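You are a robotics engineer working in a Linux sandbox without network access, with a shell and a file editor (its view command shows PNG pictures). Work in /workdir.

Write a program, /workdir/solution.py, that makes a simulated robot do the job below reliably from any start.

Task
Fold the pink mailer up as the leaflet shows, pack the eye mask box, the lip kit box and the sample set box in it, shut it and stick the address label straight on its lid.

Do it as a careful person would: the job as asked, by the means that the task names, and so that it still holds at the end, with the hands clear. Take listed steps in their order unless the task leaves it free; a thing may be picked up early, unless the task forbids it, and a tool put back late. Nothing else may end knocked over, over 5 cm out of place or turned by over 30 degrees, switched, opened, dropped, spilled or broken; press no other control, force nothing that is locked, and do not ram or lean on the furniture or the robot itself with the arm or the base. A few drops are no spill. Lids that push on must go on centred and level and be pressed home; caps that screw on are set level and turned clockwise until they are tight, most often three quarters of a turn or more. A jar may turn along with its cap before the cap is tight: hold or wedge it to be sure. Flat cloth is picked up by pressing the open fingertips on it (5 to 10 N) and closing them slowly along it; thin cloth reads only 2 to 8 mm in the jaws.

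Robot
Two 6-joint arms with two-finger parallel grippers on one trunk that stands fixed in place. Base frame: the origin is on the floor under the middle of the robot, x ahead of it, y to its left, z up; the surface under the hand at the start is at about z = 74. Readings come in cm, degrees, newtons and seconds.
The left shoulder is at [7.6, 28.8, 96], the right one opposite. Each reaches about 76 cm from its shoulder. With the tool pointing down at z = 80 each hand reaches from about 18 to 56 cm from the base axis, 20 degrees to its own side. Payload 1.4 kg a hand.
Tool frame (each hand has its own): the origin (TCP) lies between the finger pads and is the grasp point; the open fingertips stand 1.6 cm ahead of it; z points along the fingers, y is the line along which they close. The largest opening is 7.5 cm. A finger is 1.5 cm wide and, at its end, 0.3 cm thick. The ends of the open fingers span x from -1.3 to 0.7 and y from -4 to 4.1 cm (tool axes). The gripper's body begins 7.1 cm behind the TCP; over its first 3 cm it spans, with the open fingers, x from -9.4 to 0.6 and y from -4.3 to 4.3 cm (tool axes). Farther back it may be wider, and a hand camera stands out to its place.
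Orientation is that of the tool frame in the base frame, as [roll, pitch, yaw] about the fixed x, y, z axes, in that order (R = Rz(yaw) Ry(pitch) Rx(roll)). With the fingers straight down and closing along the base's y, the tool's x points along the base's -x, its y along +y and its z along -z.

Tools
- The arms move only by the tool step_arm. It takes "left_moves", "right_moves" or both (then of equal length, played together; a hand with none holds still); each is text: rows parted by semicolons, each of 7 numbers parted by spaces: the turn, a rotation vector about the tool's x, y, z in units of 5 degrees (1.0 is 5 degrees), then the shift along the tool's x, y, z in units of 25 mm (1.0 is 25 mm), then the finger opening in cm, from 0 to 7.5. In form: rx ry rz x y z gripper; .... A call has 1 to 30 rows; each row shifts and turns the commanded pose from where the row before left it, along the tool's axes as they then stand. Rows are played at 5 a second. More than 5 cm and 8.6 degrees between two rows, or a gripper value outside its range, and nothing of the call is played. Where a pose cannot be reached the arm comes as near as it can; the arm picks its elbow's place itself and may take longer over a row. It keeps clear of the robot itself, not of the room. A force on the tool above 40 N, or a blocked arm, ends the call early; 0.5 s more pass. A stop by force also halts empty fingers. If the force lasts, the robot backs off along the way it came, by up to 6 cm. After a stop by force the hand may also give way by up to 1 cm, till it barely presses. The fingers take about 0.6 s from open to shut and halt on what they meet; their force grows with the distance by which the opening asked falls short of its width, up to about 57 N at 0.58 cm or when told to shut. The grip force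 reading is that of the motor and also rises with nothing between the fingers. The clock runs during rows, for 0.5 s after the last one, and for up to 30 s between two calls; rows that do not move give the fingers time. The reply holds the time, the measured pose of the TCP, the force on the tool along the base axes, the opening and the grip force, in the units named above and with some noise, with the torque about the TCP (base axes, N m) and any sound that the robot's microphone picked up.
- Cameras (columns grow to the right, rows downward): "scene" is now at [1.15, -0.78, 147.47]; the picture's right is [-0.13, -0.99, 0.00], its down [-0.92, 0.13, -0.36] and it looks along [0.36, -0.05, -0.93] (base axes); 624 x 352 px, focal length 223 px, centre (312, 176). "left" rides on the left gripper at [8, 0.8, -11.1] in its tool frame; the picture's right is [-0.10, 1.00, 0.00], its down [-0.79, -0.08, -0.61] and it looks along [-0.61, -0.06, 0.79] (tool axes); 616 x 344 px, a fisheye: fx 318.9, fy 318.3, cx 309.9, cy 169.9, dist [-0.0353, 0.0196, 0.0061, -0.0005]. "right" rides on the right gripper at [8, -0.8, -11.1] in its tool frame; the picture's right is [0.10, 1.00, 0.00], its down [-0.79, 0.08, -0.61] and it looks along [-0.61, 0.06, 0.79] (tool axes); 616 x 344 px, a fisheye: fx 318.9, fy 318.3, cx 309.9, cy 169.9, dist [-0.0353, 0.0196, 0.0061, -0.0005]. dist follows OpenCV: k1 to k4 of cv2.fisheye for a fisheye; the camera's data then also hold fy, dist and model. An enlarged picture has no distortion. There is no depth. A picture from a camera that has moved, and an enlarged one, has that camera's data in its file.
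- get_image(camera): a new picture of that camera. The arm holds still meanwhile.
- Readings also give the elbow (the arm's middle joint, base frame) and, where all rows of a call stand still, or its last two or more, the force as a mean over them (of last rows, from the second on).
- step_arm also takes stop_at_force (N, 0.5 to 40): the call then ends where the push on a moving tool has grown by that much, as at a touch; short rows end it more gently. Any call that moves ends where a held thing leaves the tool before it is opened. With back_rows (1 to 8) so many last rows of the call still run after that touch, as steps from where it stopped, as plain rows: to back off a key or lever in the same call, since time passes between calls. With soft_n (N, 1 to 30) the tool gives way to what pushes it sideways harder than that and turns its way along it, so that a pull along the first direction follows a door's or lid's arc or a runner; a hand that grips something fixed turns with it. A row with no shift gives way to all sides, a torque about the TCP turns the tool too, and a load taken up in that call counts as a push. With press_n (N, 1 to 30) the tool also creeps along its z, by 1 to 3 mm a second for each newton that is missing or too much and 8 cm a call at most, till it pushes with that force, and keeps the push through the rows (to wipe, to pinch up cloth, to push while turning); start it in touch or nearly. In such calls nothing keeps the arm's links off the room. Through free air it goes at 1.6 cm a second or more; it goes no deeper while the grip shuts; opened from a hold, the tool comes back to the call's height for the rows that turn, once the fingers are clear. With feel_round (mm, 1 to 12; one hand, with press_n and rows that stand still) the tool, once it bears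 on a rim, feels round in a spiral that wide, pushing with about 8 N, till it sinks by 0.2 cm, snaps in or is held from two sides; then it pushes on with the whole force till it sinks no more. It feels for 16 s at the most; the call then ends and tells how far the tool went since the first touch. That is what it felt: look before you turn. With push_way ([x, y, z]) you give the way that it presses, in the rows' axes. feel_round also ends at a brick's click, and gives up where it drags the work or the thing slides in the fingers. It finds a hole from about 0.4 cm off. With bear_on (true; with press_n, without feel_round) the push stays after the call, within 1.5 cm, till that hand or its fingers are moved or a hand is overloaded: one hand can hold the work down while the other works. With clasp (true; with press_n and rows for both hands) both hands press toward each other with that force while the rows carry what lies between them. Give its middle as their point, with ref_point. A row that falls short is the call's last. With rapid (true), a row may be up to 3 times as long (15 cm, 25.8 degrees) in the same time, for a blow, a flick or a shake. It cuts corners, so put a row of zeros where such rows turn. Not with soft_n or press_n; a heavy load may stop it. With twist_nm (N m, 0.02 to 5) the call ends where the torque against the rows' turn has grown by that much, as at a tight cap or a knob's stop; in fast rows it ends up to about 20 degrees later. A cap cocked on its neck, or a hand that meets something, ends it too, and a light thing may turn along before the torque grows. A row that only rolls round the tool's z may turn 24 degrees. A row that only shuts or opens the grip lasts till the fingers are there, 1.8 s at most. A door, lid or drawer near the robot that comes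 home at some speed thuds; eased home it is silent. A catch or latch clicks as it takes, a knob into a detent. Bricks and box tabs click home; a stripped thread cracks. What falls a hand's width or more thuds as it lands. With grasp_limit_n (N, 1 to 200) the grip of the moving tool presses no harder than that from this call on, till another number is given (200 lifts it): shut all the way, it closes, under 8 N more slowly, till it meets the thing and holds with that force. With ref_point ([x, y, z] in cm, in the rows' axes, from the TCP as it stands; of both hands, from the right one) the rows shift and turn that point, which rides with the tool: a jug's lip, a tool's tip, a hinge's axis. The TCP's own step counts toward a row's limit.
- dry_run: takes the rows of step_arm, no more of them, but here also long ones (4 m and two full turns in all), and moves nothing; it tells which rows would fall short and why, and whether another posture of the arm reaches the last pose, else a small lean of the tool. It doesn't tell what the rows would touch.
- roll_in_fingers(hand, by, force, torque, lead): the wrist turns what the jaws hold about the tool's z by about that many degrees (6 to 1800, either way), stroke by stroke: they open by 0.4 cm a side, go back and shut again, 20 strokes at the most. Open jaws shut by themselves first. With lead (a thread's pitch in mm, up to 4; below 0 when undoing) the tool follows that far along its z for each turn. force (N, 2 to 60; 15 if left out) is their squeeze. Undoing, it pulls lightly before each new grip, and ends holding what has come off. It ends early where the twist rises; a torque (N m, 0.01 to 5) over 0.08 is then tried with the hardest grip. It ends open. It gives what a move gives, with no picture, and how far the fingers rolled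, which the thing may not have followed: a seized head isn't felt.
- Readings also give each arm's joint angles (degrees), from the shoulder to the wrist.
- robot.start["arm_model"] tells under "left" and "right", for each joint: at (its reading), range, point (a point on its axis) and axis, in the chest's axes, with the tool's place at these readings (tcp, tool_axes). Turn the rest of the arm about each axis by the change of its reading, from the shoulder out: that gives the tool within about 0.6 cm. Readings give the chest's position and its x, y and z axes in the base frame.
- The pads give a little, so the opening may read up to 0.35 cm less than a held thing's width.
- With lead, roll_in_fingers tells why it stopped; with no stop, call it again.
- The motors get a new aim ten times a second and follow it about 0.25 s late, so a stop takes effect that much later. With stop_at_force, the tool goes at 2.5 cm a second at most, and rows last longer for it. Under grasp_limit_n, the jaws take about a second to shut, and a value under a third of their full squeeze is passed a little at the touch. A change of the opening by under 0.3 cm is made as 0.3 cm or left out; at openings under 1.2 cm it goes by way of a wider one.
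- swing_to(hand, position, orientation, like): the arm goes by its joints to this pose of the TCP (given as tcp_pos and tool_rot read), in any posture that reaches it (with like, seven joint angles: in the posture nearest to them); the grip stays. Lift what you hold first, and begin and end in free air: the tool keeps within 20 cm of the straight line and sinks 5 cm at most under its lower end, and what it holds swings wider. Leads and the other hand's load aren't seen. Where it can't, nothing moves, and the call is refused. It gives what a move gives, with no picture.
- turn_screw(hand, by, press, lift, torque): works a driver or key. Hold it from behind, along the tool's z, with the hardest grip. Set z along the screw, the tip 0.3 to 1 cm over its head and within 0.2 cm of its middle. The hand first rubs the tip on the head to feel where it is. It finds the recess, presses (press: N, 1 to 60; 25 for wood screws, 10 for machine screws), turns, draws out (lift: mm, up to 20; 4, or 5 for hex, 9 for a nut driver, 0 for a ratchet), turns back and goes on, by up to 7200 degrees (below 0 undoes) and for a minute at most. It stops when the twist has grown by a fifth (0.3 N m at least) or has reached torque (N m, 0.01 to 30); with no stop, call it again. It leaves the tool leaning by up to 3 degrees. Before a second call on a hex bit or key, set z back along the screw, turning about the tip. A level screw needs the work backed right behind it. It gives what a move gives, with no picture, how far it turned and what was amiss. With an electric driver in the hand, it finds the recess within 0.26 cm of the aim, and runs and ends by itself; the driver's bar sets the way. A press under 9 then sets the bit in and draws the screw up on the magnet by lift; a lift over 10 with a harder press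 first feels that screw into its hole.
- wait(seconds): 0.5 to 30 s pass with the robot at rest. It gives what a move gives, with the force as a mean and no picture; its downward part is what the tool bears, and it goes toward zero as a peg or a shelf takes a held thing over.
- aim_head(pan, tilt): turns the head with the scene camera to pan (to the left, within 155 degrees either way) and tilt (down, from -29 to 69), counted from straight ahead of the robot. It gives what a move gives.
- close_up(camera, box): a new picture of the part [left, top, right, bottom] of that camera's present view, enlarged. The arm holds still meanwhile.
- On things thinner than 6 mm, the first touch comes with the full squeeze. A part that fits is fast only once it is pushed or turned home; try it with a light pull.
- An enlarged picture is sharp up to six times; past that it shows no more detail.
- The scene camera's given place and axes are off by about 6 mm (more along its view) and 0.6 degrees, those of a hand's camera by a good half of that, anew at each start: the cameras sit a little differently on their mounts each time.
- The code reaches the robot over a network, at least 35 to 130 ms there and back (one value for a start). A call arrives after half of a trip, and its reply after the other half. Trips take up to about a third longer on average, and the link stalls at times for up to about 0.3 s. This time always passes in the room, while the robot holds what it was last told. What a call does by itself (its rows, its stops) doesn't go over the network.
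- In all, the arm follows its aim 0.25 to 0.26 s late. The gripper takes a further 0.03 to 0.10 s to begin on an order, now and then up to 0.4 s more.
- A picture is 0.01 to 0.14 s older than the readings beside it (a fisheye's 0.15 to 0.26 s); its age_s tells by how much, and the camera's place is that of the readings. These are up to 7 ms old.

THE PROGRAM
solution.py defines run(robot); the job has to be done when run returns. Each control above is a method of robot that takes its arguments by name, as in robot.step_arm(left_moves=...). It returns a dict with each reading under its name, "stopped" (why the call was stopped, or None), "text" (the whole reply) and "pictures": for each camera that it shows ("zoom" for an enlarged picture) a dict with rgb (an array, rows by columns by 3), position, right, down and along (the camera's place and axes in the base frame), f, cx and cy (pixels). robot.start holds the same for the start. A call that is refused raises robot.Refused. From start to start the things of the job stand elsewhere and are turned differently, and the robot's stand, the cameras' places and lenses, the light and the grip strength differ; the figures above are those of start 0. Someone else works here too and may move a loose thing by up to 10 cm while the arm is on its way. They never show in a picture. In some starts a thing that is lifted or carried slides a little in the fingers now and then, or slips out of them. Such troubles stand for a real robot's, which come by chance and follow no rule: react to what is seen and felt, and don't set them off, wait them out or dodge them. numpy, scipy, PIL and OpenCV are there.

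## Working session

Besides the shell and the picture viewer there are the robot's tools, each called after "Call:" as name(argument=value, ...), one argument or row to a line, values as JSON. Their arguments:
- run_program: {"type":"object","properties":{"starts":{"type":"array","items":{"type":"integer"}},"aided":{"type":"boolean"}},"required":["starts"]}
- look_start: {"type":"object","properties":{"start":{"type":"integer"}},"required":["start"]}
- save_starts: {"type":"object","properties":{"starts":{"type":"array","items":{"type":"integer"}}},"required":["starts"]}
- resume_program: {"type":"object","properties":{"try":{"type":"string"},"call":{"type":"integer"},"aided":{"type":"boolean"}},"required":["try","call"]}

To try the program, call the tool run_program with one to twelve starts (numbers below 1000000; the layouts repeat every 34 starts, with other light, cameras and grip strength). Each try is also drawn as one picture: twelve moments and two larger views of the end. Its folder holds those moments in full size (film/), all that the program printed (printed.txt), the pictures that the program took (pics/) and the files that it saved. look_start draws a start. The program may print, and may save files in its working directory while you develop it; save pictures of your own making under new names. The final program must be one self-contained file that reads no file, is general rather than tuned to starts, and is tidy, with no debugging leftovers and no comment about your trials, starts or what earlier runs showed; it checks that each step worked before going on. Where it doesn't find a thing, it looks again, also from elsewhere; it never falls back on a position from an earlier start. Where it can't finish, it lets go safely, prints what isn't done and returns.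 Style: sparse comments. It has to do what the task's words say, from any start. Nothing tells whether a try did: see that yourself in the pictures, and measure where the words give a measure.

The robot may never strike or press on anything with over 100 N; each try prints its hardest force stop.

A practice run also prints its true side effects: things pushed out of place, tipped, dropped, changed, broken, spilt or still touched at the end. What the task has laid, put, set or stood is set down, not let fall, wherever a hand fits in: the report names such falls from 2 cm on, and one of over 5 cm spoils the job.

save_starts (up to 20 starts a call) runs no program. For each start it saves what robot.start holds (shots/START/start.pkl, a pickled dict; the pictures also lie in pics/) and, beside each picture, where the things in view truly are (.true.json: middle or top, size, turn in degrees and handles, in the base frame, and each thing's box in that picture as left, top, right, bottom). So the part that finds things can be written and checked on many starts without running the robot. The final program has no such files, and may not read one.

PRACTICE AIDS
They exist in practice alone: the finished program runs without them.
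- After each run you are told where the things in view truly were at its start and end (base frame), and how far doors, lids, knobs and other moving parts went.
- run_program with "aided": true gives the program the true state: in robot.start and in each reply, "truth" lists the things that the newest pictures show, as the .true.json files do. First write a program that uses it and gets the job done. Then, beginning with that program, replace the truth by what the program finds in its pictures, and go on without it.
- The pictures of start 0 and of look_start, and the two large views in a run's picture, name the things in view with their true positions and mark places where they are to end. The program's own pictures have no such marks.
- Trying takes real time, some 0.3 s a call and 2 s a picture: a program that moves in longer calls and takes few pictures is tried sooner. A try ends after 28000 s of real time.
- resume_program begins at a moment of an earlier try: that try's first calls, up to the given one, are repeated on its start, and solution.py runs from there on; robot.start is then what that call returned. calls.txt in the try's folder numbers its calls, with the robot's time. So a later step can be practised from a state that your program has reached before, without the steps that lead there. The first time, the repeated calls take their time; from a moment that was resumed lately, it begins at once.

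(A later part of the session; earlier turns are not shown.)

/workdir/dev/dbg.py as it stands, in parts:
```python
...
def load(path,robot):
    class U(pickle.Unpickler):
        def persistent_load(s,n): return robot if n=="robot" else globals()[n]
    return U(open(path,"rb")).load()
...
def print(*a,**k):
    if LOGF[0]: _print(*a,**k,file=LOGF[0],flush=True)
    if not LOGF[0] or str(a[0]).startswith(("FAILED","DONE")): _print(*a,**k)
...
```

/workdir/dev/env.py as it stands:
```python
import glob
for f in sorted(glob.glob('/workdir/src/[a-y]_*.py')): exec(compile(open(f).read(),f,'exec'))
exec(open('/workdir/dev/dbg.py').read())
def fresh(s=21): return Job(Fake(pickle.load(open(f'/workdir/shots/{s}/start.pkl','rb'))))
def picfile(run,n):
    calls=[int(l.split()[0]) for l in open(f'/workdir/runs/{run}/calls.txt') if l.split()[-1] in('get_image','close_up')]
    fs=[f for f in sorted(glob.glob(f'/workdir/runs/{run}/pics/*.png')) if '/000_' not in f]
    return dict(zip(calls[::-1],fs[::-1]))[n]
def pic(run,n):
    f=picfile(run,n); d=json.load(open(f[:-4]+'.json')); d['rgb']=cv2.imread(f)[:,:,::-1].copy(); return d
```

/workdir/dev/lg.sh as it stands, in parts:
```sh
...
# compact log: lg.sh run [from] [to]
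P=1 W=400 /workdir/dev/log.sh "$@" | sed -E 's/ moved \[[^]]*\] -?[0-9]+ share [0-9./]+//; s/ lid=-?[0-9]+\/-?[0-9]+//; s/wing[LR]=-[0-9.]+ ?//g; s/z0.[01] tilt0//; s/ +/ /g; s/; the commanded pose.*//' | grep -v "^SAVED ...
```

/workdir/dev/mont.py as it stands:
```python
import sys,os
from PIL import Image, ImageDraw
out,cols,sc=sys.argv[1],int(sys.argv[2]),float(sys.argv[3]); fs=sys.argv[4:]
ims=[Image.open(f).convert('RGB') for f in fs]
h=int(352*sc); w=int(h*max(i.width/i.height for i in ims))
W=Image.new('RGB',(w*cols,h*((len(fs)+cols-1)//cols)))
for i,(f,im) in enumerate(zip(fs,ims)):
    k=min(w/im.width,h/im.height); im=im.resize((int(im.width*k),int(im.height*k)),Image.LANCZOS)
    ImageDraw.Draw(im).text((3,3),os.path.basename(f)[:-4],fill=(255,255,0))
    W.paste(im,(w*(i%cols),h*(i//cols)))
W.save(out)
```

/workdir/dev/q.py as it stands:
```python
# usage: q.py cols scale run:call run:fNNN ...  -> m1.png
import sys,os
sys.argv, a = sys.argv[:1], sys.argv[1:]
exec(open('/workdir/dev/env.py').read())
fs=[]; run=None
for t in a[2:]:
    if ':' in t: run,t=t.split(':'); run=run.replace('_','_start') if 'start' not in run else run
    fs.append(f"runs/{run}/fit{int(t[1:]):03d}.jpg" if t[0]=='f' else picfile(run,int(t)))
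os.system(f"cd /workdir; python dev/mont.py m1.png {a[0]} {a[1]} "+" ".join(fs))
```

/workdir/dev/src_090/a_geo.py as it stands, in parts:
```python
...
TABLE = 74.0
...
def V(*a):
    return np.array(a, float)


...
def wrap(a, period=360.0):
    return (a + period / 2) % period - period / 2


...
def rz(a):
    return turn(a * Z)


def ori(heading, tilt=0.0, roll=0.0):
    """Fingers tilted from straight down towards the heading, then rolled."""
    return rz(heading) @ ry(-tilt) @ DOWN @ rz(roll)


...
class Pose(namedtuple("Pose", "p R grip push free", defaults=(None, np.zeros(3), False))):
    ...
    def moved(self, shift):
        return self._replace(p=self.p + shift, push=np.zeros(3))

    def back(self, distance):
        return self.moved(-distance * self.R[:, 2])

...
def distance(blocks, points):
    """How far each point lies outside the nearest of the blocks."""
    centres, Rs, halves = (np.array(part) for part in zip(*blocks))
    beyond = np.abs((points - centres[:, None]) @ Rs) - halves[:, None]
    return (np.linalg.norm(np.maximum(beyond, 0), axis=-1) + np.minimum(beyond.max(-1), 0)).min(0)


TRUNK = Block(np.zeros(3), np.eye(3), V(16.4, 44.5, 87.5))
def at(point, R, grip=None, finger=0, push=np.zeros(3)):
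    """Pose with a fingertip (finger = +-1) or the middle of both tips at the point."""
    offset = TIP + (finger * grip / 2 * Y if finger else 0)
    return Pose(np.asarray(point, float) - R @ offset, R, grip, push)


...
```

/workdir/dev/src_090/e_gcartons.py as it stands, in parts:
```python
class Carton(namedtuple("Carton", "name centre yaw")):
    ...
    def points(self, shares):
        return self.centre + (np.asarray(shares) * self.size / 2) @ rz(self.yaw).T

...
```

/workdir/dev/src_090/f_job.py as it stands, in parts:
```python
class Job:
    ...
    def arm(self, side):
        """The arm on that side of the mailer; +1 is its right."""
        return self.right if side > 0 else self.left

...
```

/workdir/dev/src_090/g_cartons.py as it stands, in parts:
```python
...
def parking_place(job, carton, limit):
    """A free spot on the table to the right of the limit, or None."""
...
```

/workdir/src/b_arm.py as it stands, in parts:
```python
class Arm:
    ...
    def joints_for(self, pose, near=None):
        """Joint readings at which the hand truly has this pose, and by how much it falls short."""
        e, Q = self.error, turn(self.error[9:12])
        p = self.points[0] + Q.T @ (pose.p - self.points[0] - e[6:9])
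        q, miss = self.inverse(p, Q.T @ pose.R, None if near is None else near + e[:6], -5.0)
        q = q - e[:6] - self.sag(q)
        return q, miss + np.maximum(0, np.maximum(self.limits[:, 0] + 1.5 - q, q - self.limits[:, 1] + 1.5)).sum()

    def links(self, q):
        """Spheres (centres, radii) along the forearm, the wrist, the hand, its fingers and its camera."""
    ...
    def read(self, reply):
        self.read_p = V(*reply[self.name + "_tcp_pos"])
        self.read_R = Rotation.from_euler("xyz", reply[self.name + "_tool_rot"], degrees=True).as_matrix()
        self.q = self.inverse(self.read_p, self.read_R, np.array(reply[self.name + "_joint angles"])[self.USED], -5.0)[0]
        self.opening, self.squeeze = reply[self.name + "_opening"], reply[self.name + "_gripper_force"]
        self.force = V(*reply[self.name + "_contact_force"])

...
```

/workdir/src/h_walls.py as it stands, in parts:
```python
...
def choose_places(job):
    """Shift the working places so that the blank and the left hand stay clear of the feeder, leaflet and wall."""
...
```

```bash
cd /workdir; for s in 37 29 28; do echo == $s; awk '/STEP left_side/,0' runs/095_start$s/log.txt | grep -v SAVED | sed -E 's/ moved \[[^]]*\] -?[0-9]+ share [0-9./]+//; s/wing[LR]=-[0-9.]+ ?//g; s/ear[BF]R=[0-9.]+ ?//g; s/; the commanded pose.*//' | cut -c1-170 | grep -A12 -m1 "lifted"; done; grep -h "lifted" runs/095_start*/log.txt | grep SEE | sed -E 's/wing[LR]=-[0-9.]+ ?//g; s/ear[BF][RL]=[0-9.]+ ?//g' | cut -c1-130 | head -30
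```

```text
== 37
   SEE 166 lifted M=([39.5,-12.2,78.7],-88.0,5) back=88 front=90.1
   SEE 168 under M=([39.6,-12.1,74.4],-87.0,1) back=88 front=90 innerL=7.7 outerL=16.1 topL=8.6
   PEEK 170 pressed M=([39.8,-12.3,74.1],-88.0,0) back~=85 earBL=111 earFL=111.4 front=90 innerL=25.8 topL=154.1
   PEEK 176 low M=([39.8,-12.2,74.2],-88.0,0) back~=86 earBL=110 earFL=110.3 front=90 innerL=25.5 topL=154.0
   squeezed 0.34
   LOOK 180 (38.7,-12.0,-86) err [-0.86  0.21] -0 z0.1 tilt0 outerL=38 topL=42 innerL=22 | 
   LOOK 181 (38.8,-12.0,-86) err [-0.84  0.22] -0 z0.1 tilt0 front=92/90 back=88/88 lid=-1/-1 | 
   LOOK 183 (38.9,-12.0,-89) err [-0.81  0.16] -0 z0.1 tilt0 front=93/90 back=88/88 lid=-1/-1 | 
   LOOK 184 (38.9,-12.0,-89) err [-0.78  0.19] -0 z0.1 tilt0 front=92/90 back=88/88 lid=-1/-1 | 
   SEE 187 lifted M=([39.5,-12.2,78.4],-89.0,5) back=87.9 front=89.8 innerL=17.6 outerL=3.7 topL=90.8
   SEE 189 under M=([39.6,-12.4,74.2],-89.0,0) back=87.9 front=89.8 innerL=17.6 outerL=3.7 topL=90.8
   PEEK 191 pressed M=([39.6,-12.4,74.1],-89.0,0) back~=86 earBL=110 earFL=110.4 front=89.8 innerL=28.1 topL=152.1
   PEEK 197 low M=([39.6,-12.4,74.2],-89.0,0) back~=88 earBL=105.3 earFL=105.4 front=89.8 innerL=36.4 topL=144.2
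== 29
   SEE 138 lifted M=([37.5,-4.2,78.7],-88.0,5) back=85.7 front=89.5
   SEE 140 under M=([37.3,-4.4,74.3],-88.0,1) back=85.8 front=89.4 innerL=7.6 outerL=16.9 topL=8.4
   PEEK 142 pressed M=([37.4,-4.4,74.1],-88.0,0) back~=85 earBL=110.5 earFL=111.3 front=89.3 innerL=25.7 topL=154.2
   PEEK 148 low M=([37.4,-4.3,74.2],-88.0,0) back~=83 earBL=107.9 earFL=108.5 front=89.3 innerL=28.2 topL=151.6
   squeezed 0.31
   LOOK 152 (38.4,-3.8,-87) err [1.03 0.37] 0 z0.1 tilt0 outerL=32 topL=45 innerL=18 | earFL=107.4
   LOOK 153 (38.4,-3.8,-87) err [1.02 0.39] 0 z0.1 tilt0 front=92/89 back=86/86 lid=-1/-1 | earFL=107.4
   LOOK 155 (38.8,-3.9,-88) err [1.08 0.49] 1 z0.1 tilt0 front=89/89 back=86/86 lid=-1/-1 | earFL=107.5
   LOOK 156 (38.8,-3.9,-88) err [1.07 0.49] 1 z0.1 tilt0 front=89/89 back=86/86 lid=-1/-1 | earFL=107.5
   SEE 159 lifted M=([37.8,-4.4,78.4],-89.0,5) back=85.8 front=89.3 innerL=31.8 topL=146.9
   SEE 161 under M=([37.8,-4.6,74.1],-89.0,0) back=85.8 front=89.3 innerL=31.6 topL=146.9
   PEEK 163 pressed M=([37.8,-4.6,74.1],-89.0,0) back~=86 earBL=108.9 earFL=109.7 front=89.3 innerL=29.2 topL=151.0
   PEEK 169 low M=([37.8,-4.6,74.2],-89.0,0) back~=87 earBL=103.3 earFL=103.8 front=89.3 innerL=38.2 topL=142.5
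== 28
   SEE 195 lifted M=([38.9,-9.9,78.4],-88.0,5) back=85.9 front=89.7
   SEE 197 under M=([38.9,-10.0,74.3],-88.0,1) back=85.9 front=89.7 innerL=7.5 outerL=16.4 topL=8.4
   PEEK 199 pressed M=([38.9,-10.0,74.1],-88.0,0) back~=85 earBL=110.5 earFL=111.3 front=89.4 innerL=25.8 topL=154.2
   PEEK 205 low M=([38.9,-10.0,74.2],-88.0,0) back~=85 earBL=109.5 earFL=110.1 front=89.4 innerL=26.1 topL=153.4
   squeezed 0.28
   LOOK 209 (38.6,-9.9,-87) err [-0.2   0.01] -0 z0.0 tilt0 outerL=25 topL=48 innerL=20 | earFL=106.5
   LOOK 210 (38.6,-9.9,-87) err [-0.29  0.02] -0 z0.1 tilt0 front=92/90 back=86/86 lid=-1/-1 | earFL=106.5
   LOOK 212 (38.7,-10.2,-89) err [-0.21  0.08] -1 z0.1 tilt1 front=93/90 back=86/86 lid=-1/-1 | earFL=106.6
   LOOK 213 (38.7,-10.2,-89) err [-0.2   0.09] -1 z0.1 tilt1 front=92/90 back=86/86 lid=-1/-1 | earFL=106.6
   SEE 216 lifted M=([39.1,-10.2,78.5],-88.0,5) back=85.8 front=89.4 innerL=33.5 topL=145.2
   SEE 218 under M=([38.9,-10.4,74.1],-88.0,0) back=85.9 front=89.4 innerL=33.4 topL=145.2
   PEEK 220 pressed M=([38.9,-10.4,74.1],-88.0,0) back~=84 earBL=107.8 earFL=108.6 front=89.4 innerL=31.6 topL=148.9
   PEEK 226 low M=([38.9,-10.3,74.2],-88.0,0) back~=86 earBL=103.4 earFL=104 front=89.5 innerL=38.5 topL=142.3
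   SEE 133 lifted M=([38.0,-3.8,78.5],-87.0,5) back=84.5 front=88.5
   SEE 157 lifted M=([38.2,3.4,78.7],-91.0,4) back=87 front=88.7 innerL=98.9 outerL=89.7 topL=81.6
   SEE 128 lifted M=([38.7,-6.0,78.5],-86.0,5) back=85.8 front=89.2
   SEE 152 lifted M=([39.2,3.2,78.8],-91.0,4) back=87.2 front=89.2 innerL=98.3 outerL=89.7 topL=82.1
   SEE 141 lifted M=([38.7,-10.2,78.5],-89.0,5) back=85.3 front=90.8
   SEE 170 lifted M=([38.8,3.0,78.5],-93.0,4) back=87.1 front=90.8 innerL=98.5 outerL=89.7 topL=81.9
   SEE 195 lifted M=([38.9,-9.9,78.4],-88.0,5) back=85.9 front=89.7
   SEE 216 lifted M=([39.1,-10.2,78.5],-88.0,5) back=85.8 front=89.4 innerL=33.5 topL=145.2
   SEE 237 lifted M=([38.7,-10.2,78.4],-88.0,5) back=85.9 front=89.4 innerL=35.6 topL=143.8
   SEE 258 lifted M=([38.9,-10.1,78.5],-88.0,4) back=86 front=89.4 innerL=38.6 outerL=2.1 topL=141.0
   SEE 138 lifted M=([37.5,-4.2,78.7],-88.0,5) back=85.7 front=89.5
   SEE 159 lifted M=([37.8,-4.4,78.4],-89.0,5) back=85.8 front=89.3 innerL=31.8 topL=146.9
   SEE 180 lifted M=([38.0,-4.5,78.5],-89.0,5) back=85.9 front=89.3 innerL=36.4 topL=143.3
   SEE 201 lifted M=([37.8,-4.7,78.4],-89.0,4) back=86 front=89.3 innerL=38 topL=141.9
   SEE 139 lifted M=([38.8,-7.8,78.2],-88.0,4) back=87.4 front=87.5
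   SEE 163 lifted M=([39.0,3.2,78.2],-91.0,6) back=87.6 front=87.5 innerL=98.6 outerL=89.7 topL=81.8
   SEE 137 lifted M=([38.9,-3.5,78.3],-88.0,5) back=87.5 front=88.7
   SEE 161 lifted M=([38.8,3.4,78.3],-92.0,4) back=87.7 front=89 innerL=98.8 outerL=89.7 topL=81.6
   SEE 166 lifted M=([39.5,-12.2,78.7],-88.0,5) back=88 front=90.1
   SEE 187 lifted M=([39.5,-12.2,78.4],-89.0,5) back=87.9 front=89.8 innerL=17.6 outerL=3.7 topL=90.8
   SEE 208 lifted M=([39.4,-12.4,78.7],-88.0,5) back=88.1 front=90 innerL=19 outerL=3 topL=90.8
   SEE 229 lifted M=([39.7,-12.1,78.7],-89.0,5) back=88.2 front=89.9 innerL=20.8 outerL=3 topL=90.8
   SEE 143 lifted M=([38.8,-16.2,78.6],-88.0,5) back=85.3 front=90.6
   SEE 172 lifted M=([39.0,3.4,78.4],-91.0,4) back=86.9 front=90.6 innerL=98.6 outerL=89.7 topL=81.8
   SEE 154 lifted M=([38.8,-6.5,78.3],-88.0,4) back=85.6 front=88.8
   SEE 178 lifted M=([39.0,2.8,79.0],-92.0,5) back=87.2 front=89 innerL=98.8 outerL=89.7 topL=81.6
   SEE 132 lifted M=([39.0,-3.6,78.2],-87.0,4) back=87.1 front=88.6
   SEE 156 lifted M=([39.5,3.5,78.7],-91.0,4) back=87.5 front=88.8 innerL=98.9 outerL=89.7 topL=81.6
```

```bash
cd /workdir && grep -n -B6 -A3 "passed its limit" runs/095_start28/log.txt | cut -c1-200 | head -60
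```

```text
18-   held 4.12 4.2 11.0
19-   RAKE Carton(name='eye mask box', centre=array([ 24.91, -34.01,  74.8 ]), yaw=np.float64(164.8296815736955))
20-   NOTE 35 right hand out of reach, approached as far as the arm can: row 8 (row 8: the arm would meet the robot's body; short by 1.8 cm and 2.0 degrees)
21-   NOTE 37 right hand out of reach, approached as far as the arm can: row 1 (row 1: the arm would meet the robot's body; short by 0.9 cm and 1.0 degrees)
22-   NOTE 39 right hand out of reach, approached as far as the arm can: row 1 (row 1: the arm would meet the robot's body; short by 1.8 cm and 2.0 degrees)
23-   NOTE 41 right hand out of reach, approached as far as the arm can: row 1 (row 1: the arm would meet the robot's body; short by 2.9 cm and 2.0 degrees)
24:   NOTE 43 stopped in row 3 (right hand): the force on the tool passed its limit at 40 N (the readings are from after the stop); the commanded pose is now the measured one
25-   find eye mask box 0.91
26-   RAKE Carton(name='eye mask box', centre=array([ 24.87, -33.97,  74.8 ]), yaw=np.float64(164.98677432602224))
27-   NOTE 48 right hand out of reach, approached as far as the arm can: row 8 (row 8: the arm would meet the robot's body; short by 2.5 cm and 1.0 degrees)
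28-   NOTE 50 right hand out of reach, approached as far as the arm can: row 1 (row 1: the arm would meet the robot's body; short by 3.2 cm and 1.0 degrees)
29-   NOTE 52 right hand out of reach, approached as far as the arm can: row 1 (row 1: the arm would meet the robot's body; short by 4.6 cm and 2.0 degrees)
30-   NOTE 54 right hand out of reach, approached as far as the arm can: row 1 (row 1: the arm would meet the robot's body; short by 4.9 cm and 2.0 degrees)
31:   NOTE 56 stopped in row 3 (right hand): the force on the tool passed its limit at 40 N (the readings are from after the stop); the commanded pose is now the measured one
32-   find eye mask box 0.9
33-   RAKE Carton(name='eye mask box', centre=array([ 24.87, -33.96,  74.8 ]), yaw=np.float64(165.04402041499745))
34-   NOTE 61 right hand out of reach, approached as far as the arm can: row 8 (row 8: the arm would meet the robot's body; short by 2.0 cm and 1.0 degrees)
35-   NOTE 63 right hand out of reach, approached as far as the arm can: row 1 (row 1: the arm would meet the robot's body; short by 2.6 cm and 2.0 degrees)
36-   NOTE 65 right hand out of reach, approached as far as the arm can: row 1 (row 1: the arm would meet the robot's body; short by 3.8 cm and 2.0 degrees)
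37-   NOTE 67 right hand out of reach, approached as far as the arm can: row 1 (row 1: the arm would meet the robot's body; short by 4.8 cm and 2.0 degrees)
38:   NOTE 69 stopped in row 3 (right hand): the force on the tool passed its limit at 160 N (the readings are from after the stop); the commanded pose is now the measured one
39-   find eye mask box 0.91
40-   RAKE Carton(name='eye mask box', centre=array([ 24.82, -33.96,  74.8 ]), yaw=np.float64(165.26688908088258))
41-   NOTE 74 right hand out of reach, approached as far as the arm can: row 8 (row 8: the arm would meet the robot's body; short by 1.8 cm and 1.0 degrees)
```

```bash
cd /workdir && grep -l RAKE runs/0[89]*/log.txt; cat > dev/t.py <<'E'
exec(open('/workdir/dev/env.py').read())
job,_=load('runs/095_start28/choose_places.pkl',None); arm=job.right
c=job.cartons["eye mask box"]; print(c, arm.error.round(1))
start=c.points((0,0,-1))+0.35*Z
for along in (0,-2,2):
  for lean in (15,25,5,35,-8,42,-20,-30):
    for heading in c.yaw+V(0,180):
        first=at(start+along*rz(heading)[:,0],ori(heading,lean),7.4)
        w=np.full(4,np.inf); q=None
        for pose in [first.back(4.5).moved(1.5*Z),first]:
            q,miss=arm.joints_for(pose,q); cc,r=arm.links(q)
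            w=np.minimum(w,[-miss,(distance([TRUNK],cc)-r).min(),(cc[:,2]-r-TABLE)[np.r_[0:21,28:35]].min(),min(*(q-arm.limits[:,0]),*(arm.limits[:,1]-q),arm.limits[2,1]-9-q[2])/3])
        if w[0]>-0.1 and w[1:].min()>-1: print(along,lean,round(wrap(heading)),w.round(1),q.round())
limit = min(job.left_y - 25, job.shift[1] - (29 if abs(wrap(job.m.yaw + 100)) < 50 else 33)); print(limit,parking_place(job,c,limit))
E
python dev/t.py; sed -n 8,20p runs/095_start28/log.txt | cut -c1-160; python dev/q.py 2 1 095_29:138 140 142 148
```

```text
runs/089_start6/log.txt
runs/089_start8/log.txt
runs/090_start17/log.txt
runs/095_start28/log.txt
Carton(name='eye mask box', centre=array([ 24.91, -34.01,  74.8 ]), yaw=np.float64(164.8296815736955)) [ 0.3 -0.3 -0.2 -0.3 -0.2 -3.7 -0.1 -0.  -0.  -0.1 -0.2  0.  -0.3  0.4  0.3  0.  -0.1 -0. ]
0 -8 -15 [-0.   1.4  4.8 10.5] [-13.  25. 134.  29.  90.   6.]
0 -20 -15 [-0.   4.6  3.4 10.7] [-13.  36. 122.  43.  89.   6.]
0 -30 -15 [-0.   7.2  1.9  7.2] [-13.  46. 111.  54.  89.   5.]
-2 -8 -15 [-0.   0.1  4.8  8.9] [-13.  23. 139.  27.  90.   6.]
-2 -20 -15 [-0.   2.9  3.4 11.4] [-13.  34. 127.  40.  89.   6.]
-2 -30 -15 [-0.   5.4  1.9  8.2] [-13.  43. 117.  51.  89.   6.]
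2 5 -15 [-0.  -0.1  5.8  7.6] [-13.  17. 143.  15.  90.   6.]
2 -8 -15 [-0.   3.2  4.8 12.2] [-13.  28. 129.  31.  90.   6.]
2 -20 -15 [-0.   6.4  3.4  9.9] [-13.  39. 116.  45.  89.   6.]
2 -30 -15 [-0.   9.1  1.9  6.2] [-14.  49. 105.  57.  89.   5.]
-35 Carton(name='eye mask box', centre=array([ 54. , -38.6,  74.8]), yaw=0.0)
   LOOK 26 (36.6,-2.0,-146) moved [0. 0.] -0 share 0.51/136 err [-0.68  0.65] -0 z0.0 tilt0  | 
   calibrated 0.77 8 [-0.04 -0.6   0.57 -0.25  0.43  4.15] [ 0.27 -0.25 -0.17 -0.31 -0.23 -3.74]
SAVED survey call 26 t None
STEP choose_places
   places [ 0. -6.] -10
SAVED choose_places call 26 t None
STEP clear_cartons
   carton [ 42.59 -37.83  74.85] 126 [ 42.9  -38.09  74.85] 127 1.0
   held 4.12 4.2 10.5
   held 4.12 4.2 11.1
   held 4.12 4.2 11.0
   RAKE Carton(name='eye mask box', centre=array([ 24.91, -34.01,  74.8 ]), yaw=np.float64(164.8296815736955))
   NOTE 35 right hand out of reach, approached as far as the arm can: row 8 (row 8: the arm would meet the robot's body; short by 1.8 cm and 2.0 degrees)
```

View /workdir/m1.png

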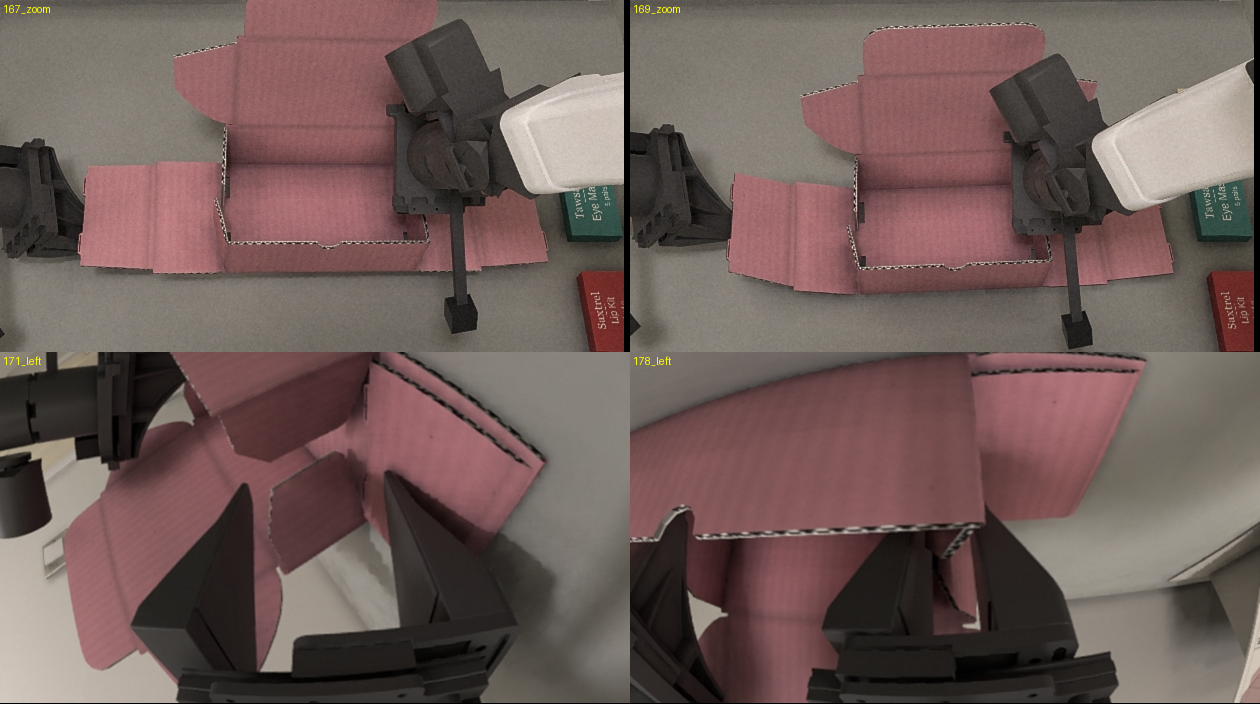

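```bash
cd /workdir && wc -l src/*.py dev/dbg.py && cat src/a_geo.py src/b_arm.py
```

```text
   121 src/a_geo.py
   344 src/b_arm.py
    86 src/c_view.py
   170 src/d_model.py
   245 src/e_fit.py
    82 src/e_gcartons.py
    77 src/e_hlabel.py
    35 src/e_iroom.py
   141 src/f_job.py
    53 src/g_ashove.py
   143 src/g_cartons.py
   387 src/h_walls.py
   116 src/i_sides.py
   187 src/j_lid.py
   192 src/k_label.py
     1 src/y_run.py
   110 dev/dbg.py
  2490 total
"""Fold the pink mailer, pack the three boxes, shut it and stick on the label."""
import re
from collections import namedtuple

import cv2
import numpy as np
from scipy.optimize import minimize
from scipy.spatial.transform import Rotation

TABLE = 74.0
HANDS = ("left", "right")
X, Y, Z = np.eye(3)
TIP = 1.6 * Z
PINCHED, DOUBLE = 0.1, 0.42
DOWN = np.diag([-1.0, 1.0, -1.0])


class Failed(Exception):
    """A step of the job could not be done."""


def V(*a):
    return np.array(a, float)


def unit(v):
    return np.asarray(v, float) / np.linalg.norm(v)


def cs(a):
    return np.cos(np.radians(a)), np.sin(np.radians(a))


def wrap(a, period=360.0):
    return (a + period / 2) % period - period / 2


def turn(v):
    return cv2.Rodrigues(np.radians(np.asarray(v, float)))[0]


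def rotvec(R):
    return np.degrees(Rotation.from_matrix(R).as_rotvec())


def rx(a):
    return turn(a * X)


def ry(a):
    return turn(a * Y)


def rz(a):
    return turn(a * Z)


def ori(heading, tilt=0.0, roll=0.0):
    """Fingers tilted from straight down towards the heading, then rolled."""
    return rz(heading) @ ry(-tilt) @ DOWN @ rz(roll)


def bearing(v):
    return float(np.degrees(np.arctan2(v[1], v[0])))


class Pose(namedtuple("Pose", "p R grip push free", defaults=(None, np.zeros(3), False))):
    """A pose of a hand. push: the force (N) of the fingertips; free: reached by the joints, not in a line."""

    def moved(self, shift):
        return self._replace(p=self.p + shift, push=np.zeros(3))

    def back(self, distance):
        return self.moved(-distance * self.R[:, 2])

    def opened(self, grip):
        return self._replace(grip=grip)

    def pushing(self, push):
        return self._replace(push=push)

    def freely(self):
        return self._replace(free=True)

    def carried(self, before, after):
        """The pose that rides along with a thing (anything with an R and a centre) from one place to the next."""
        Q = after.R @ before.R.T
        return self._replace(p=after.centre + Q @ (self.p - before.centre), R=Q @ self.R)


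Block = namedtuple("Block", "centre R half")


def distance(blocks, points):
    """How far each point lies outside the nearest of the blocks."""
    centres, Rs, halves = (np.array(part) for part in zip(*blocks))
    beyond = np.abs((points - centres[:, None]) @ Rs) - halves[:, None]
    return (np.linalg.norm(np.maximum(beyond, 0), axis=-1) + np.minimum(beyond.max(-1), 0)).min(0)


TRUNK = Block(np.zeros(3), np.eye(3), V(16.4, 44.5, 87.5))


def at(point, R, grip=None, finger=0, push=np.zeros(3)):
    """Pose with a fingertip (finger = +-1) or the middle of both tips at the point."""
    offset = TIP + (finger * grip / 2 * Y if finger else 0)
    return Pose(np.asarray(point, float) - R @ offset, R, grip, push)


def looking_at(point, R, reach):
    """Pose in which a hand's camera shows the point from that far, above the open fingers."""
    return Pose(point - R @ (V(8, 0, -11.1) + reach * unit(V(-0.42, 0, 0.9))), R, 7.5)


def tool(along, closing):
    """Orientation with the fingers pointing along one direction and the tool's y nearest to the other."""
    z = unit(along)
    x = unit(np.cross(closing, z))
    return np.c_[x, np.cross(z, x), z]


class Arm:
    """Kinematics of one arm, with the errors between its readings and its true pose."""
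    USED = [0, 1, 3, 4, 5, 6]
    # joint zeros, mount of the arm, mount of the camera (degrees, cm)
    SPREAD = V(1.2, 1.2, 1.2, 1.8, 1.3, 2.2, .3, .3, .3, .6, .6, .05, .3, .3, .3, .25, .25, .25)
    SAG = V(0, 0.09, 0.15, 0.25, 0.45, 0)
    FRICTION = V(0.3, 0.7, 0.45, 0.45, 0.45, 0.35)
    STIFFNESS = V(1.4, 1.4, 1.4, 0.175, 0.175, 0.175)
    HAND = V(*[(x, y, -8.6, 1.5) for x in (-7.9, -4.4, -0.9) for y in (-3, 0, 3)], (-4.4, 0, -13, 3.3),
             (-4.4, 0, -17, 3.3), (-3, 0, -5, 2.5), (1.5, 0, -13.5, 1), (5, 0, -12.7, 1), (8.5, 0, -12, 1.9))
    FINGER = V((0, 0.2, 1.1, 0.5), (-0.7, 0.4, -0.8, 1.1), (-1.6, 0.6, -3, 1.7))

    def __init__(self, name, start):
        model, chest = start["arm_model"][name], V(*start["chest position"])
        self.name = name
        self.side = 1 if name == "left" else -1
        self.zero = np.array(model["at"])[self.USED]
        self.limits = np.array(model["range"])[self.USED]
        self.points = np.array(model["point"])[self.USED] + chest
        self.axes = np.array([unit(model["axis"][i]) for i in self.USED])
        self.tcp = model["tcp"] + chest
        u, _, vt = np.linalg.svd(np.array(model["tool_axes"]).T)
        self.tool = u @ vt
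        self.error = np.zeros(len(self.SPREAD))
        self.q = self.zero.copy()
        self.read(start)
        self.sync(self.read_p, self.read_R)
        self.grip = float(np.clip(self.opening, 0, 7.5))
        self.adrift = False
        self.other = None
        self.rest = at(V(24, 42 * self.side, 100), ori(20 * self.side), 7.5).freely()

    def forward(self, q):
        R, t, points, axes = np.eye(3), np.zeros(3), [], []
        for axis, point, angle in zip(self.axes, self.points, q - self.zero):
            points.append(R @ point + t)
            axes.append(R @ axis)
            Q = turn(axis * angle)
            t = t + R @ (point - Q @ point)
            R = R @ Q
        return R @ self.tcp + t, R @ self.tool, np.array(points), np.array(axes)

    def inverse(self, p, R, q=None, margin=0.0):
        """Joint angles for a pose and how far they miss it."""
        if q is None:
            heading = self.axes[0, 2] * bearing(p - 24 * R[:, 2] - self.points[0])
            q = V(heading, 35, 110, 20, 90, 0)
        for _ in range(40):
            p1, R1, points, axes = self.forward(q)
            miss = np.r_[p - p1, 20 * cv2.Rodrigues(R @ R1.T)[0].ravel()]
            if np.linalg.norm(miss) < 0.005:
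                break
            J = np.r_[np.cross(axes, p1 - points).T, 20 * axes.T]
            step = np.degrees(np.linalg.solve(J.T @ J + 0.3 * np.eye(6), J.T @ miss))
            step *= min(1, 20 / np.abs(step).max())
            q = np.clip(q + step, self.limits[:, 0] + margin, self.limits[:, 1] - margin)
            q[2] = max(q[2], 22)
        return q, float(np.linalg.norm(miss))

    def sag(self, q):
        p, R, points, axes = self.forward(q)
        masses = ((points[1:3].mean(0), 2, 0.9), (points[2:4].mean(0), 3, 1.2),
                  (points[4], 4, 0.4), (p - 11 * R[:, 2], 6, 0.9))
        torque = np.zeros(6)
        for centre, joints, kg in masses:
            torque[:joints] -= 0.098 * kg * np.cross(axes, centre - points)[:joints, 2]
        return self.SAG * (torque - V(0, 7, 0, 0, 0, 0))

    def true_pose(self, q, error=None):
        e = self.error if error is None else error
        p, R = self.forward(q + e[:6] + self.sag(q))[:2]
        Q = turn(e[9:12])
        return self.points[0] + e[6:9] + Q @ (p - self.points[0]), Q @ R

    def joints_for(self, pose, near=None):
        """Joint readings at which the hand truly has this pose, and by how much it falls short."""
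        e, Q = self.error, turn(self.error[9:12])
        p = self.points[0] + Q.T @ (pose.p - self.points[0] - e[6:9])
        q, miss = self.inverse(p, Q.T @ pose.R, None if near is None else near + e[:6], -5.0)
        q = q - e[:6] - self.sag(q)
        return q, miss + np.maximum(0, np.maximum(self.limits[:, 0] + 1.5 - q, q - self.limits[:, 1] + 1.5)).sum()

    def links(self, q):
        """Spheres (centres, radii) along the forearm, the wrist, the hand, its fingers and its camera."""
        p, R, points, _ = self.forward(q)
        hand = p + V((-3.8, 0, -18.4), (-4.4, 0, -9), (-3, 0, -5), TIP, (0, 0, -14), (8.5, 0, -12)) @ R.T
        ends = ((points[2], 6.0, points[3], 6.0), (points[3], 4.7, points[4], 4.7), (hand[0], 4.3, hand[1], 5.3),
                (hand[2], 3.0, hand[3], 0.0), (hand[4], 1.5, hand[5], 1.5))
        spheres = np.vstack([np.linspace(np.r_[a, r], np.r_[b, s], 7) for a, r, b, s in ends])
        return spheres[:, :3], spheres[:, 3]

    def hull(self, q, grip=None):
        """Spheres (centres, radii) that fill the arm from its elbow on; with the fingers if their opening is given."""
        p, R = self.true_pose(q)
        points, hand = self.forward(q)[2], self.HAND
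        if grip is not None:
            hand = np.vstack([hand, *[(self.FINGER + (0, grip / 2, 0, 0)) * (1, k, 1, 1) for k in (-1, 1)]])
        arm = np.vstack([np.linspace(points[2], points[3], 6), np.linspace(points[3], points[4], 3)])
        return np.vstack([arm, p + hand[:, :3] @ R.T]), np.r_[np.full(len(arm), 4.0), hand[:, 3]]

    def outline(self):
        """Spheres (centre, radius) that cover the whole arm as it stands."""
        points = self.forward(self.q)[2]
        upper = np.linspace(np.r_[points[1], 5.5], np.r_[points[2], 7.5], 7)
        return np.vstack([upper, np.c_[self.links(self.q)]])

    def clearance(self, q, blocks, grip=None):
        centres, radii = self.hull(q, grip)
        return (distance(blocks, centres) - radii).min() if blocks else np.inf

    def gap(self, q, other_q):
        (a, r), (b, s) = self.links(q), self.other.links(other_q)
        return (np.linalg.norm(a[:, None] - b, axis=2) - r[:, None] - s).min()

    def room(self, q):
        """How far the arm stays from the trunk, the table and the ends of its joints' ranges."""
        centres, radii = self.links(q)
        trunk = distance([TRUNK], centres) - radii
        table = (centres[:, 2] - radii - TABLE)[np.r_[0:21, 28:35]]
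        # The force reading runs wild where the elbow is all but shut.
        joints = min(*(q - self.limits[:, 0]), *(self.limits[:, 1] - q), self.limits[2, 1] - 9 - q[2])
        return min(trunk.min(), table.min(), joints / 3)

    def rate(self, poses, blocks=(), other_q=None, floor=0.0):
        """The least room along the poses; below zero where they are out of reach. It stops at the floor."""
        q, worst = None, np.inf
        for pose in poses:
            q, miss = self.joints_for(pose, q)
            worst = min(worst, self.room(q), self.clearance(q, blocks)) if miss < 0.1 else -miss
            if other_q is not None:
                worst = min(worst, self.gap(q, other_q))
            if worst < floor:
                break
        return worst

    def read(self, reply):
        self.read_p = V(*reply[self.name + "_tcp_pos"])
        self.read_R = Rotation.from_euler("xyz", reply[self.name + "_tool_rot"], degrees=True).as_matrix()
        self.q = self.inverse(self.read_p, self.read_R, np.array(reply[self.name + "_joint angles"])[self.USED], -5.0)[0]
        self.opening, self.squeeze = reply[self.name + "_opening"], reply[self.name + "_gripper_force"]
        self.force = V(*reply[self.name + "_contact_force"])

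    def sync(self, p, R):
        self.sent = (p, R)
        self.aim = self.inverse(p, R, self.q, -5.0)[0]
        self.lead, self.push = np.zeros(6), np.zeros(3)

    @property
    def pose(self):
        return Pose(*self.true_pose(self.q), self.opening)

    @property
    def goal(self):
        return Pose(*self.true_pose(self.aim), self.grip, self.push)

    def tip(self, finger=0):
        p, R, opening = self.pose[:3]
        return p + R @ (TIP + finger * opening / 2 * Y)

    def counts(self, way, speed, spin):
        """How many steps each leg of the way takes."""
        legs = zip([self.goal, *way], way)
        return [int(np.ceil(max(np.linalg.norm(b.p - a.p) / speed, np.linalg.norm(rotvec(a.R.T @ b.R)) / spin,
                                np.linalg.norm(b.push - a.push) / 3.5, 0.5) - 0.02)) for a, b in legs]

    def plan(self, way, counts, blocks):
        """Evenly spaced steps along the way: joint readings, opening and push."""
        last, q, out = self.goal, self.aim, []
        for pose, count in zip(way, counts):
            pose = pose._replace(grip=last.grip) if pose.grip is None else pose
            if pose.free:
                out += self.travel(q, last.grip, pose, blocks)
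                last, q = pose, out[-1][0]
                continue
            swing = rotvec(last.R.T @ pose.R)
            for k in np.arange(1, count + 1) / count:
                q, miss = self.joints_for(Pose(last.p + k * (pose.p - last.p), last.R @ turn(k * swing)), q)
                if miss > 3.0:
                    raise Failed(f"the {self.name} hand cannot reach {np.round(pose.p)}")
                out.append((np.clip(q, self.limits[:, 0] + 1.5, self.limits[:, 1] - 1.5),
                            last.grip + k * (pose.grip - last.grip), last.push + k * (pose.push - last.push)))
            last = pose
        return out

    def sweep(self, stops):
        """Joint angles, a row apart, straight from stop to stop."""
        out = []
        for q, end in zip(stops, stops[1:]):
            hands = [self.forward(q + k * (end - q))[:2] for k in np.linspace(0, 1, 9)]
            fastest = max(max(np.linalg.norm(b[0] - a[0]) / 3.6, np.linalg.norm(rotvec(a[1].T @ b[1])) / 6.5)
                          for a, b in zip(hands, hands[1:]))
            out += list(np.linspace(q, end, int(8 * fastest) + 2)[1:])
        return out

    def travel(self, q, grip, pose, blocks):
        """Steps that take the joints from q to the pose, higher up where something is in the way."""
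        low, high = self.limits[:, 0] + 1.5, self.limits[:, 1] - 1.5
        end, miss = self.joints_for(pose)
        if miss > 3.0:
            raise Failed(f"the {self.name} hand cannot reach {np.round(pose.p)}")
        end, wide = np.clip(end, low, high), max(grip, pose.grip)

        def spare(joints):
            return min(self.clearance(joints, blocks, wide), self.gap(joints, self.other.aim), self.room(joints) + 1.5)

        def raised(joints, height, back):
            p, R = self.forward(joints)[:2]
            return self.inverse(p + height * Z - back * R[:, 2], R, joints, 4.0)[0]

        def routes():
            yield []
            for height, back in ((6, 0), (3, 6), (13, 0), (12, 8), (22, 0)):
                up, down = raised(q, height, back), raised(end, height, back)
                yield from ([down], [up], [up, down], [up, self.joints_for(self.rest)[0], down])

        enough, best = min(2.5, spare(q) - 0.2, spare(end) - 0.2), (-np.inf, None)
        for vias in routes():
            path = self.sweep([q, *vias, end])
            best = max(best, (min(map(spare, path)), path), key=lambda option: option[0])
            if best[0] >= enough:
                break
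        grips = np.linspace(grip, pose.grip, len(best[1]) + 1)[1:]
        return [(joints, opening, np.zeros(3)) for joints, opening in zip(best[1], grips)]

    def rows(self, steps):
        """Rows for step_arm; each joint is led by its friction and by the push that it has to give."""
        out = []
        for q, grip, push in steps:
            p, R, points, axes = self.forward(q)
            torque = np.cross(axes, p + R @ TIP - points) / 100 @ np.c_[push, self.push]
            give, before = (torque / self.STIFFNESS[:, None]).T
            self.lead = np.clip(self.lead + 4 * (q - self.aim) + give - before, -self.FRICTION, self.FRICTION)
            p, R = self.forward(np.clip(q + self.lead + give, self.limits[:, 0] + 0.5, self.limits[:, 1] - 0.5))[:2]
            p0, R0 = self.sent
            swing, shift = rotvec(R0.T @ R), R0.T @ (p - p0)
            part = 1 / max(1, np.linalg.norm(swing) / 8.5, np.linalg.norm(shift) / 4.9)
            p, R = p0 + part * R0 @ shift, R0 @ turn(part * swing)
            row = np.r_[part * swing / 5, part * shift / 2.5, np.clip(grip, 0, 7.5)]
            out.append(" ".join(f"{x:.4f}" for x in row))
            self.sent, self.aim, self.grip, self.push = (p, R), q, grip, push
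        return "; ".join(out)


class Rig:
    """The robot, moved and read in true coordinates."""
    HEAD_SPREAD = V(.45, .45, .7, .45, .45, .45)

    def __init__(self, robot):
        self.robot = robot
        self.left, self.right = (Arm(name, robot.start) for name in HANDS)
        self.arms = {"left": self.left, "right": self.right}
        self.left.other, self.right.other = self.right, self.left
        self.obstacles = list
        self.head_error = np.zeros(6)
        self.scene = robot.start["pictures"]["scene"]
        self.reply = robot.start
        self.clicks = 0

    def call(self, name, **args):
        self.reply = getattr(self.robot, name)(**args)
        for arm in self.arms.values():
            if arm.name + "_tcp_pos" in self.reply:
                arm.read(self.reply)
        return self.reply

    def move(self, ways, speed=3.0, spin=6.5, together=False, **options):
        """Play the ways {arm: [poses]}; speed in cm and spin in degrees a row. together: pose for pose in step."""
        for arm, way in ways.items():
            if arm.adrift and way[0].free:
                self.resync(arm)
        counts = {arm: arm.counts(way, speed, spin) for arm, way in ways.items()}
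        if together:
            counts = dict.fromkeys(ways, np.max(list(counts.values()), 0))
        plans = {arm: arm.plan(way, counts[arm], self.obstacles()) for arm, way in ways.items()}
        count, done = max(map(len, plans.values())), 0
        plans = {arm: steps + steps[-1:] * (count - len(steps)) for arm, steps in plans.items()}
        while done < count:
            idle = {arm: [(arm.aim, arm.grip, arm.push)] * 2 for arm in self.arms.values() if arm not in plans}
            reply = self.play({arm: steps[done:done + 30] for arm, steps in plans.items()}, **options)
            short = re.search(r"out of reach[^:]*: row (\d+)", reply["text"])
            if not reply["stopped"]:
                for arm in plans if short else ():
                    self.resync(arm)
                done += int(short[1]) if short else 30
                continue
            if idle:
                self.play(idle)
            slip = re.search(r"row (\d+)[^:]*: the held thing left", reply["text"])
            if not slip:
                return False
            done += max(int(slip[1]) - 1, 1)
        return True

    def play(self, plans, **options):
        reply = self.call("step_arm", **{arm.name + "_moves": arm.rows(steps) for arm, steps in plans.items()}, **options)
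        self.clicks += reply["text"].count("click")
        # A stop sets the commands of both hands to their readings.
        for arm in self.arms.values() if reply["stopped"] else ():
            arm.sync(arm.read_p, arm.read_R)
            arm.adrift = True
        return reply

    def go(self, arm, *way, **options):
        return self.move({arm: way}, **options)

    def grip(self, arm, opening, limit=200):
        """Work the fingers alone and wait for them."""
        self.play({arm: [(arm.aim, opening, arm.push)] * 2}, grasp_limit_n=limit)
        return arm.opening

    def settle(self, arm, pose):
        """Go to a pose in free air and take out what the joints' friction leaves of the way."""
        self.go(arm, pose)
        for _ in range(2):
            miss = pose.p + pose.R @ TIP - arm.tip()
            if np.linalg.norm(miss) > 0.15:
                self.go(arm, arm.goal.moved(0.6 * miss))

    def resync(self, arm):
        """Command the present pose outright, since rows only add to a command that is no longer known exactly."""
        p, R = arm.forward(arm.q)[:2]
        arm.sync(p, R)
        try:
            self.call("swing_to", hand=arm.name, position=p.tolist(), like=np.insert(arm.q, 2, 0).tolist(),
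                      orientation=Rotation.from_matrix(R).as_euler("xyz", degrees=True).tolist())
            arm.adrift = False
        except self.robot.Refused:
            arm.adrift = True

    def hand_view(self, arm):
        return View(self.call("get_image", camera=arm.name)["pictures"][arm.name], self, arm)

    def scene_view(self, centre=None, half=None):
        """The whole scene, or an enlargement that spans half (cm) to each side of the centre."""
        if centre is None:
            self.scene = self.call("get_image", camera="scene")["pictures"]["scene"]
            return View(self.scene, self)
        whole = View(self.scene, self)
        reach = self.scene["f"] * half / ((centre - whole.eye) @ whole.axes[2]) * whole.size / whole.size[0]
        middle = np.clip(whole.px(centre), reach, whole.size - reach)
        box = np.r_[middle - reach, middle + reach].astype(int).tolist()
        return View(self.call("close_up", camera="scene", box=box)["pictures"]["zoom"], self)
```

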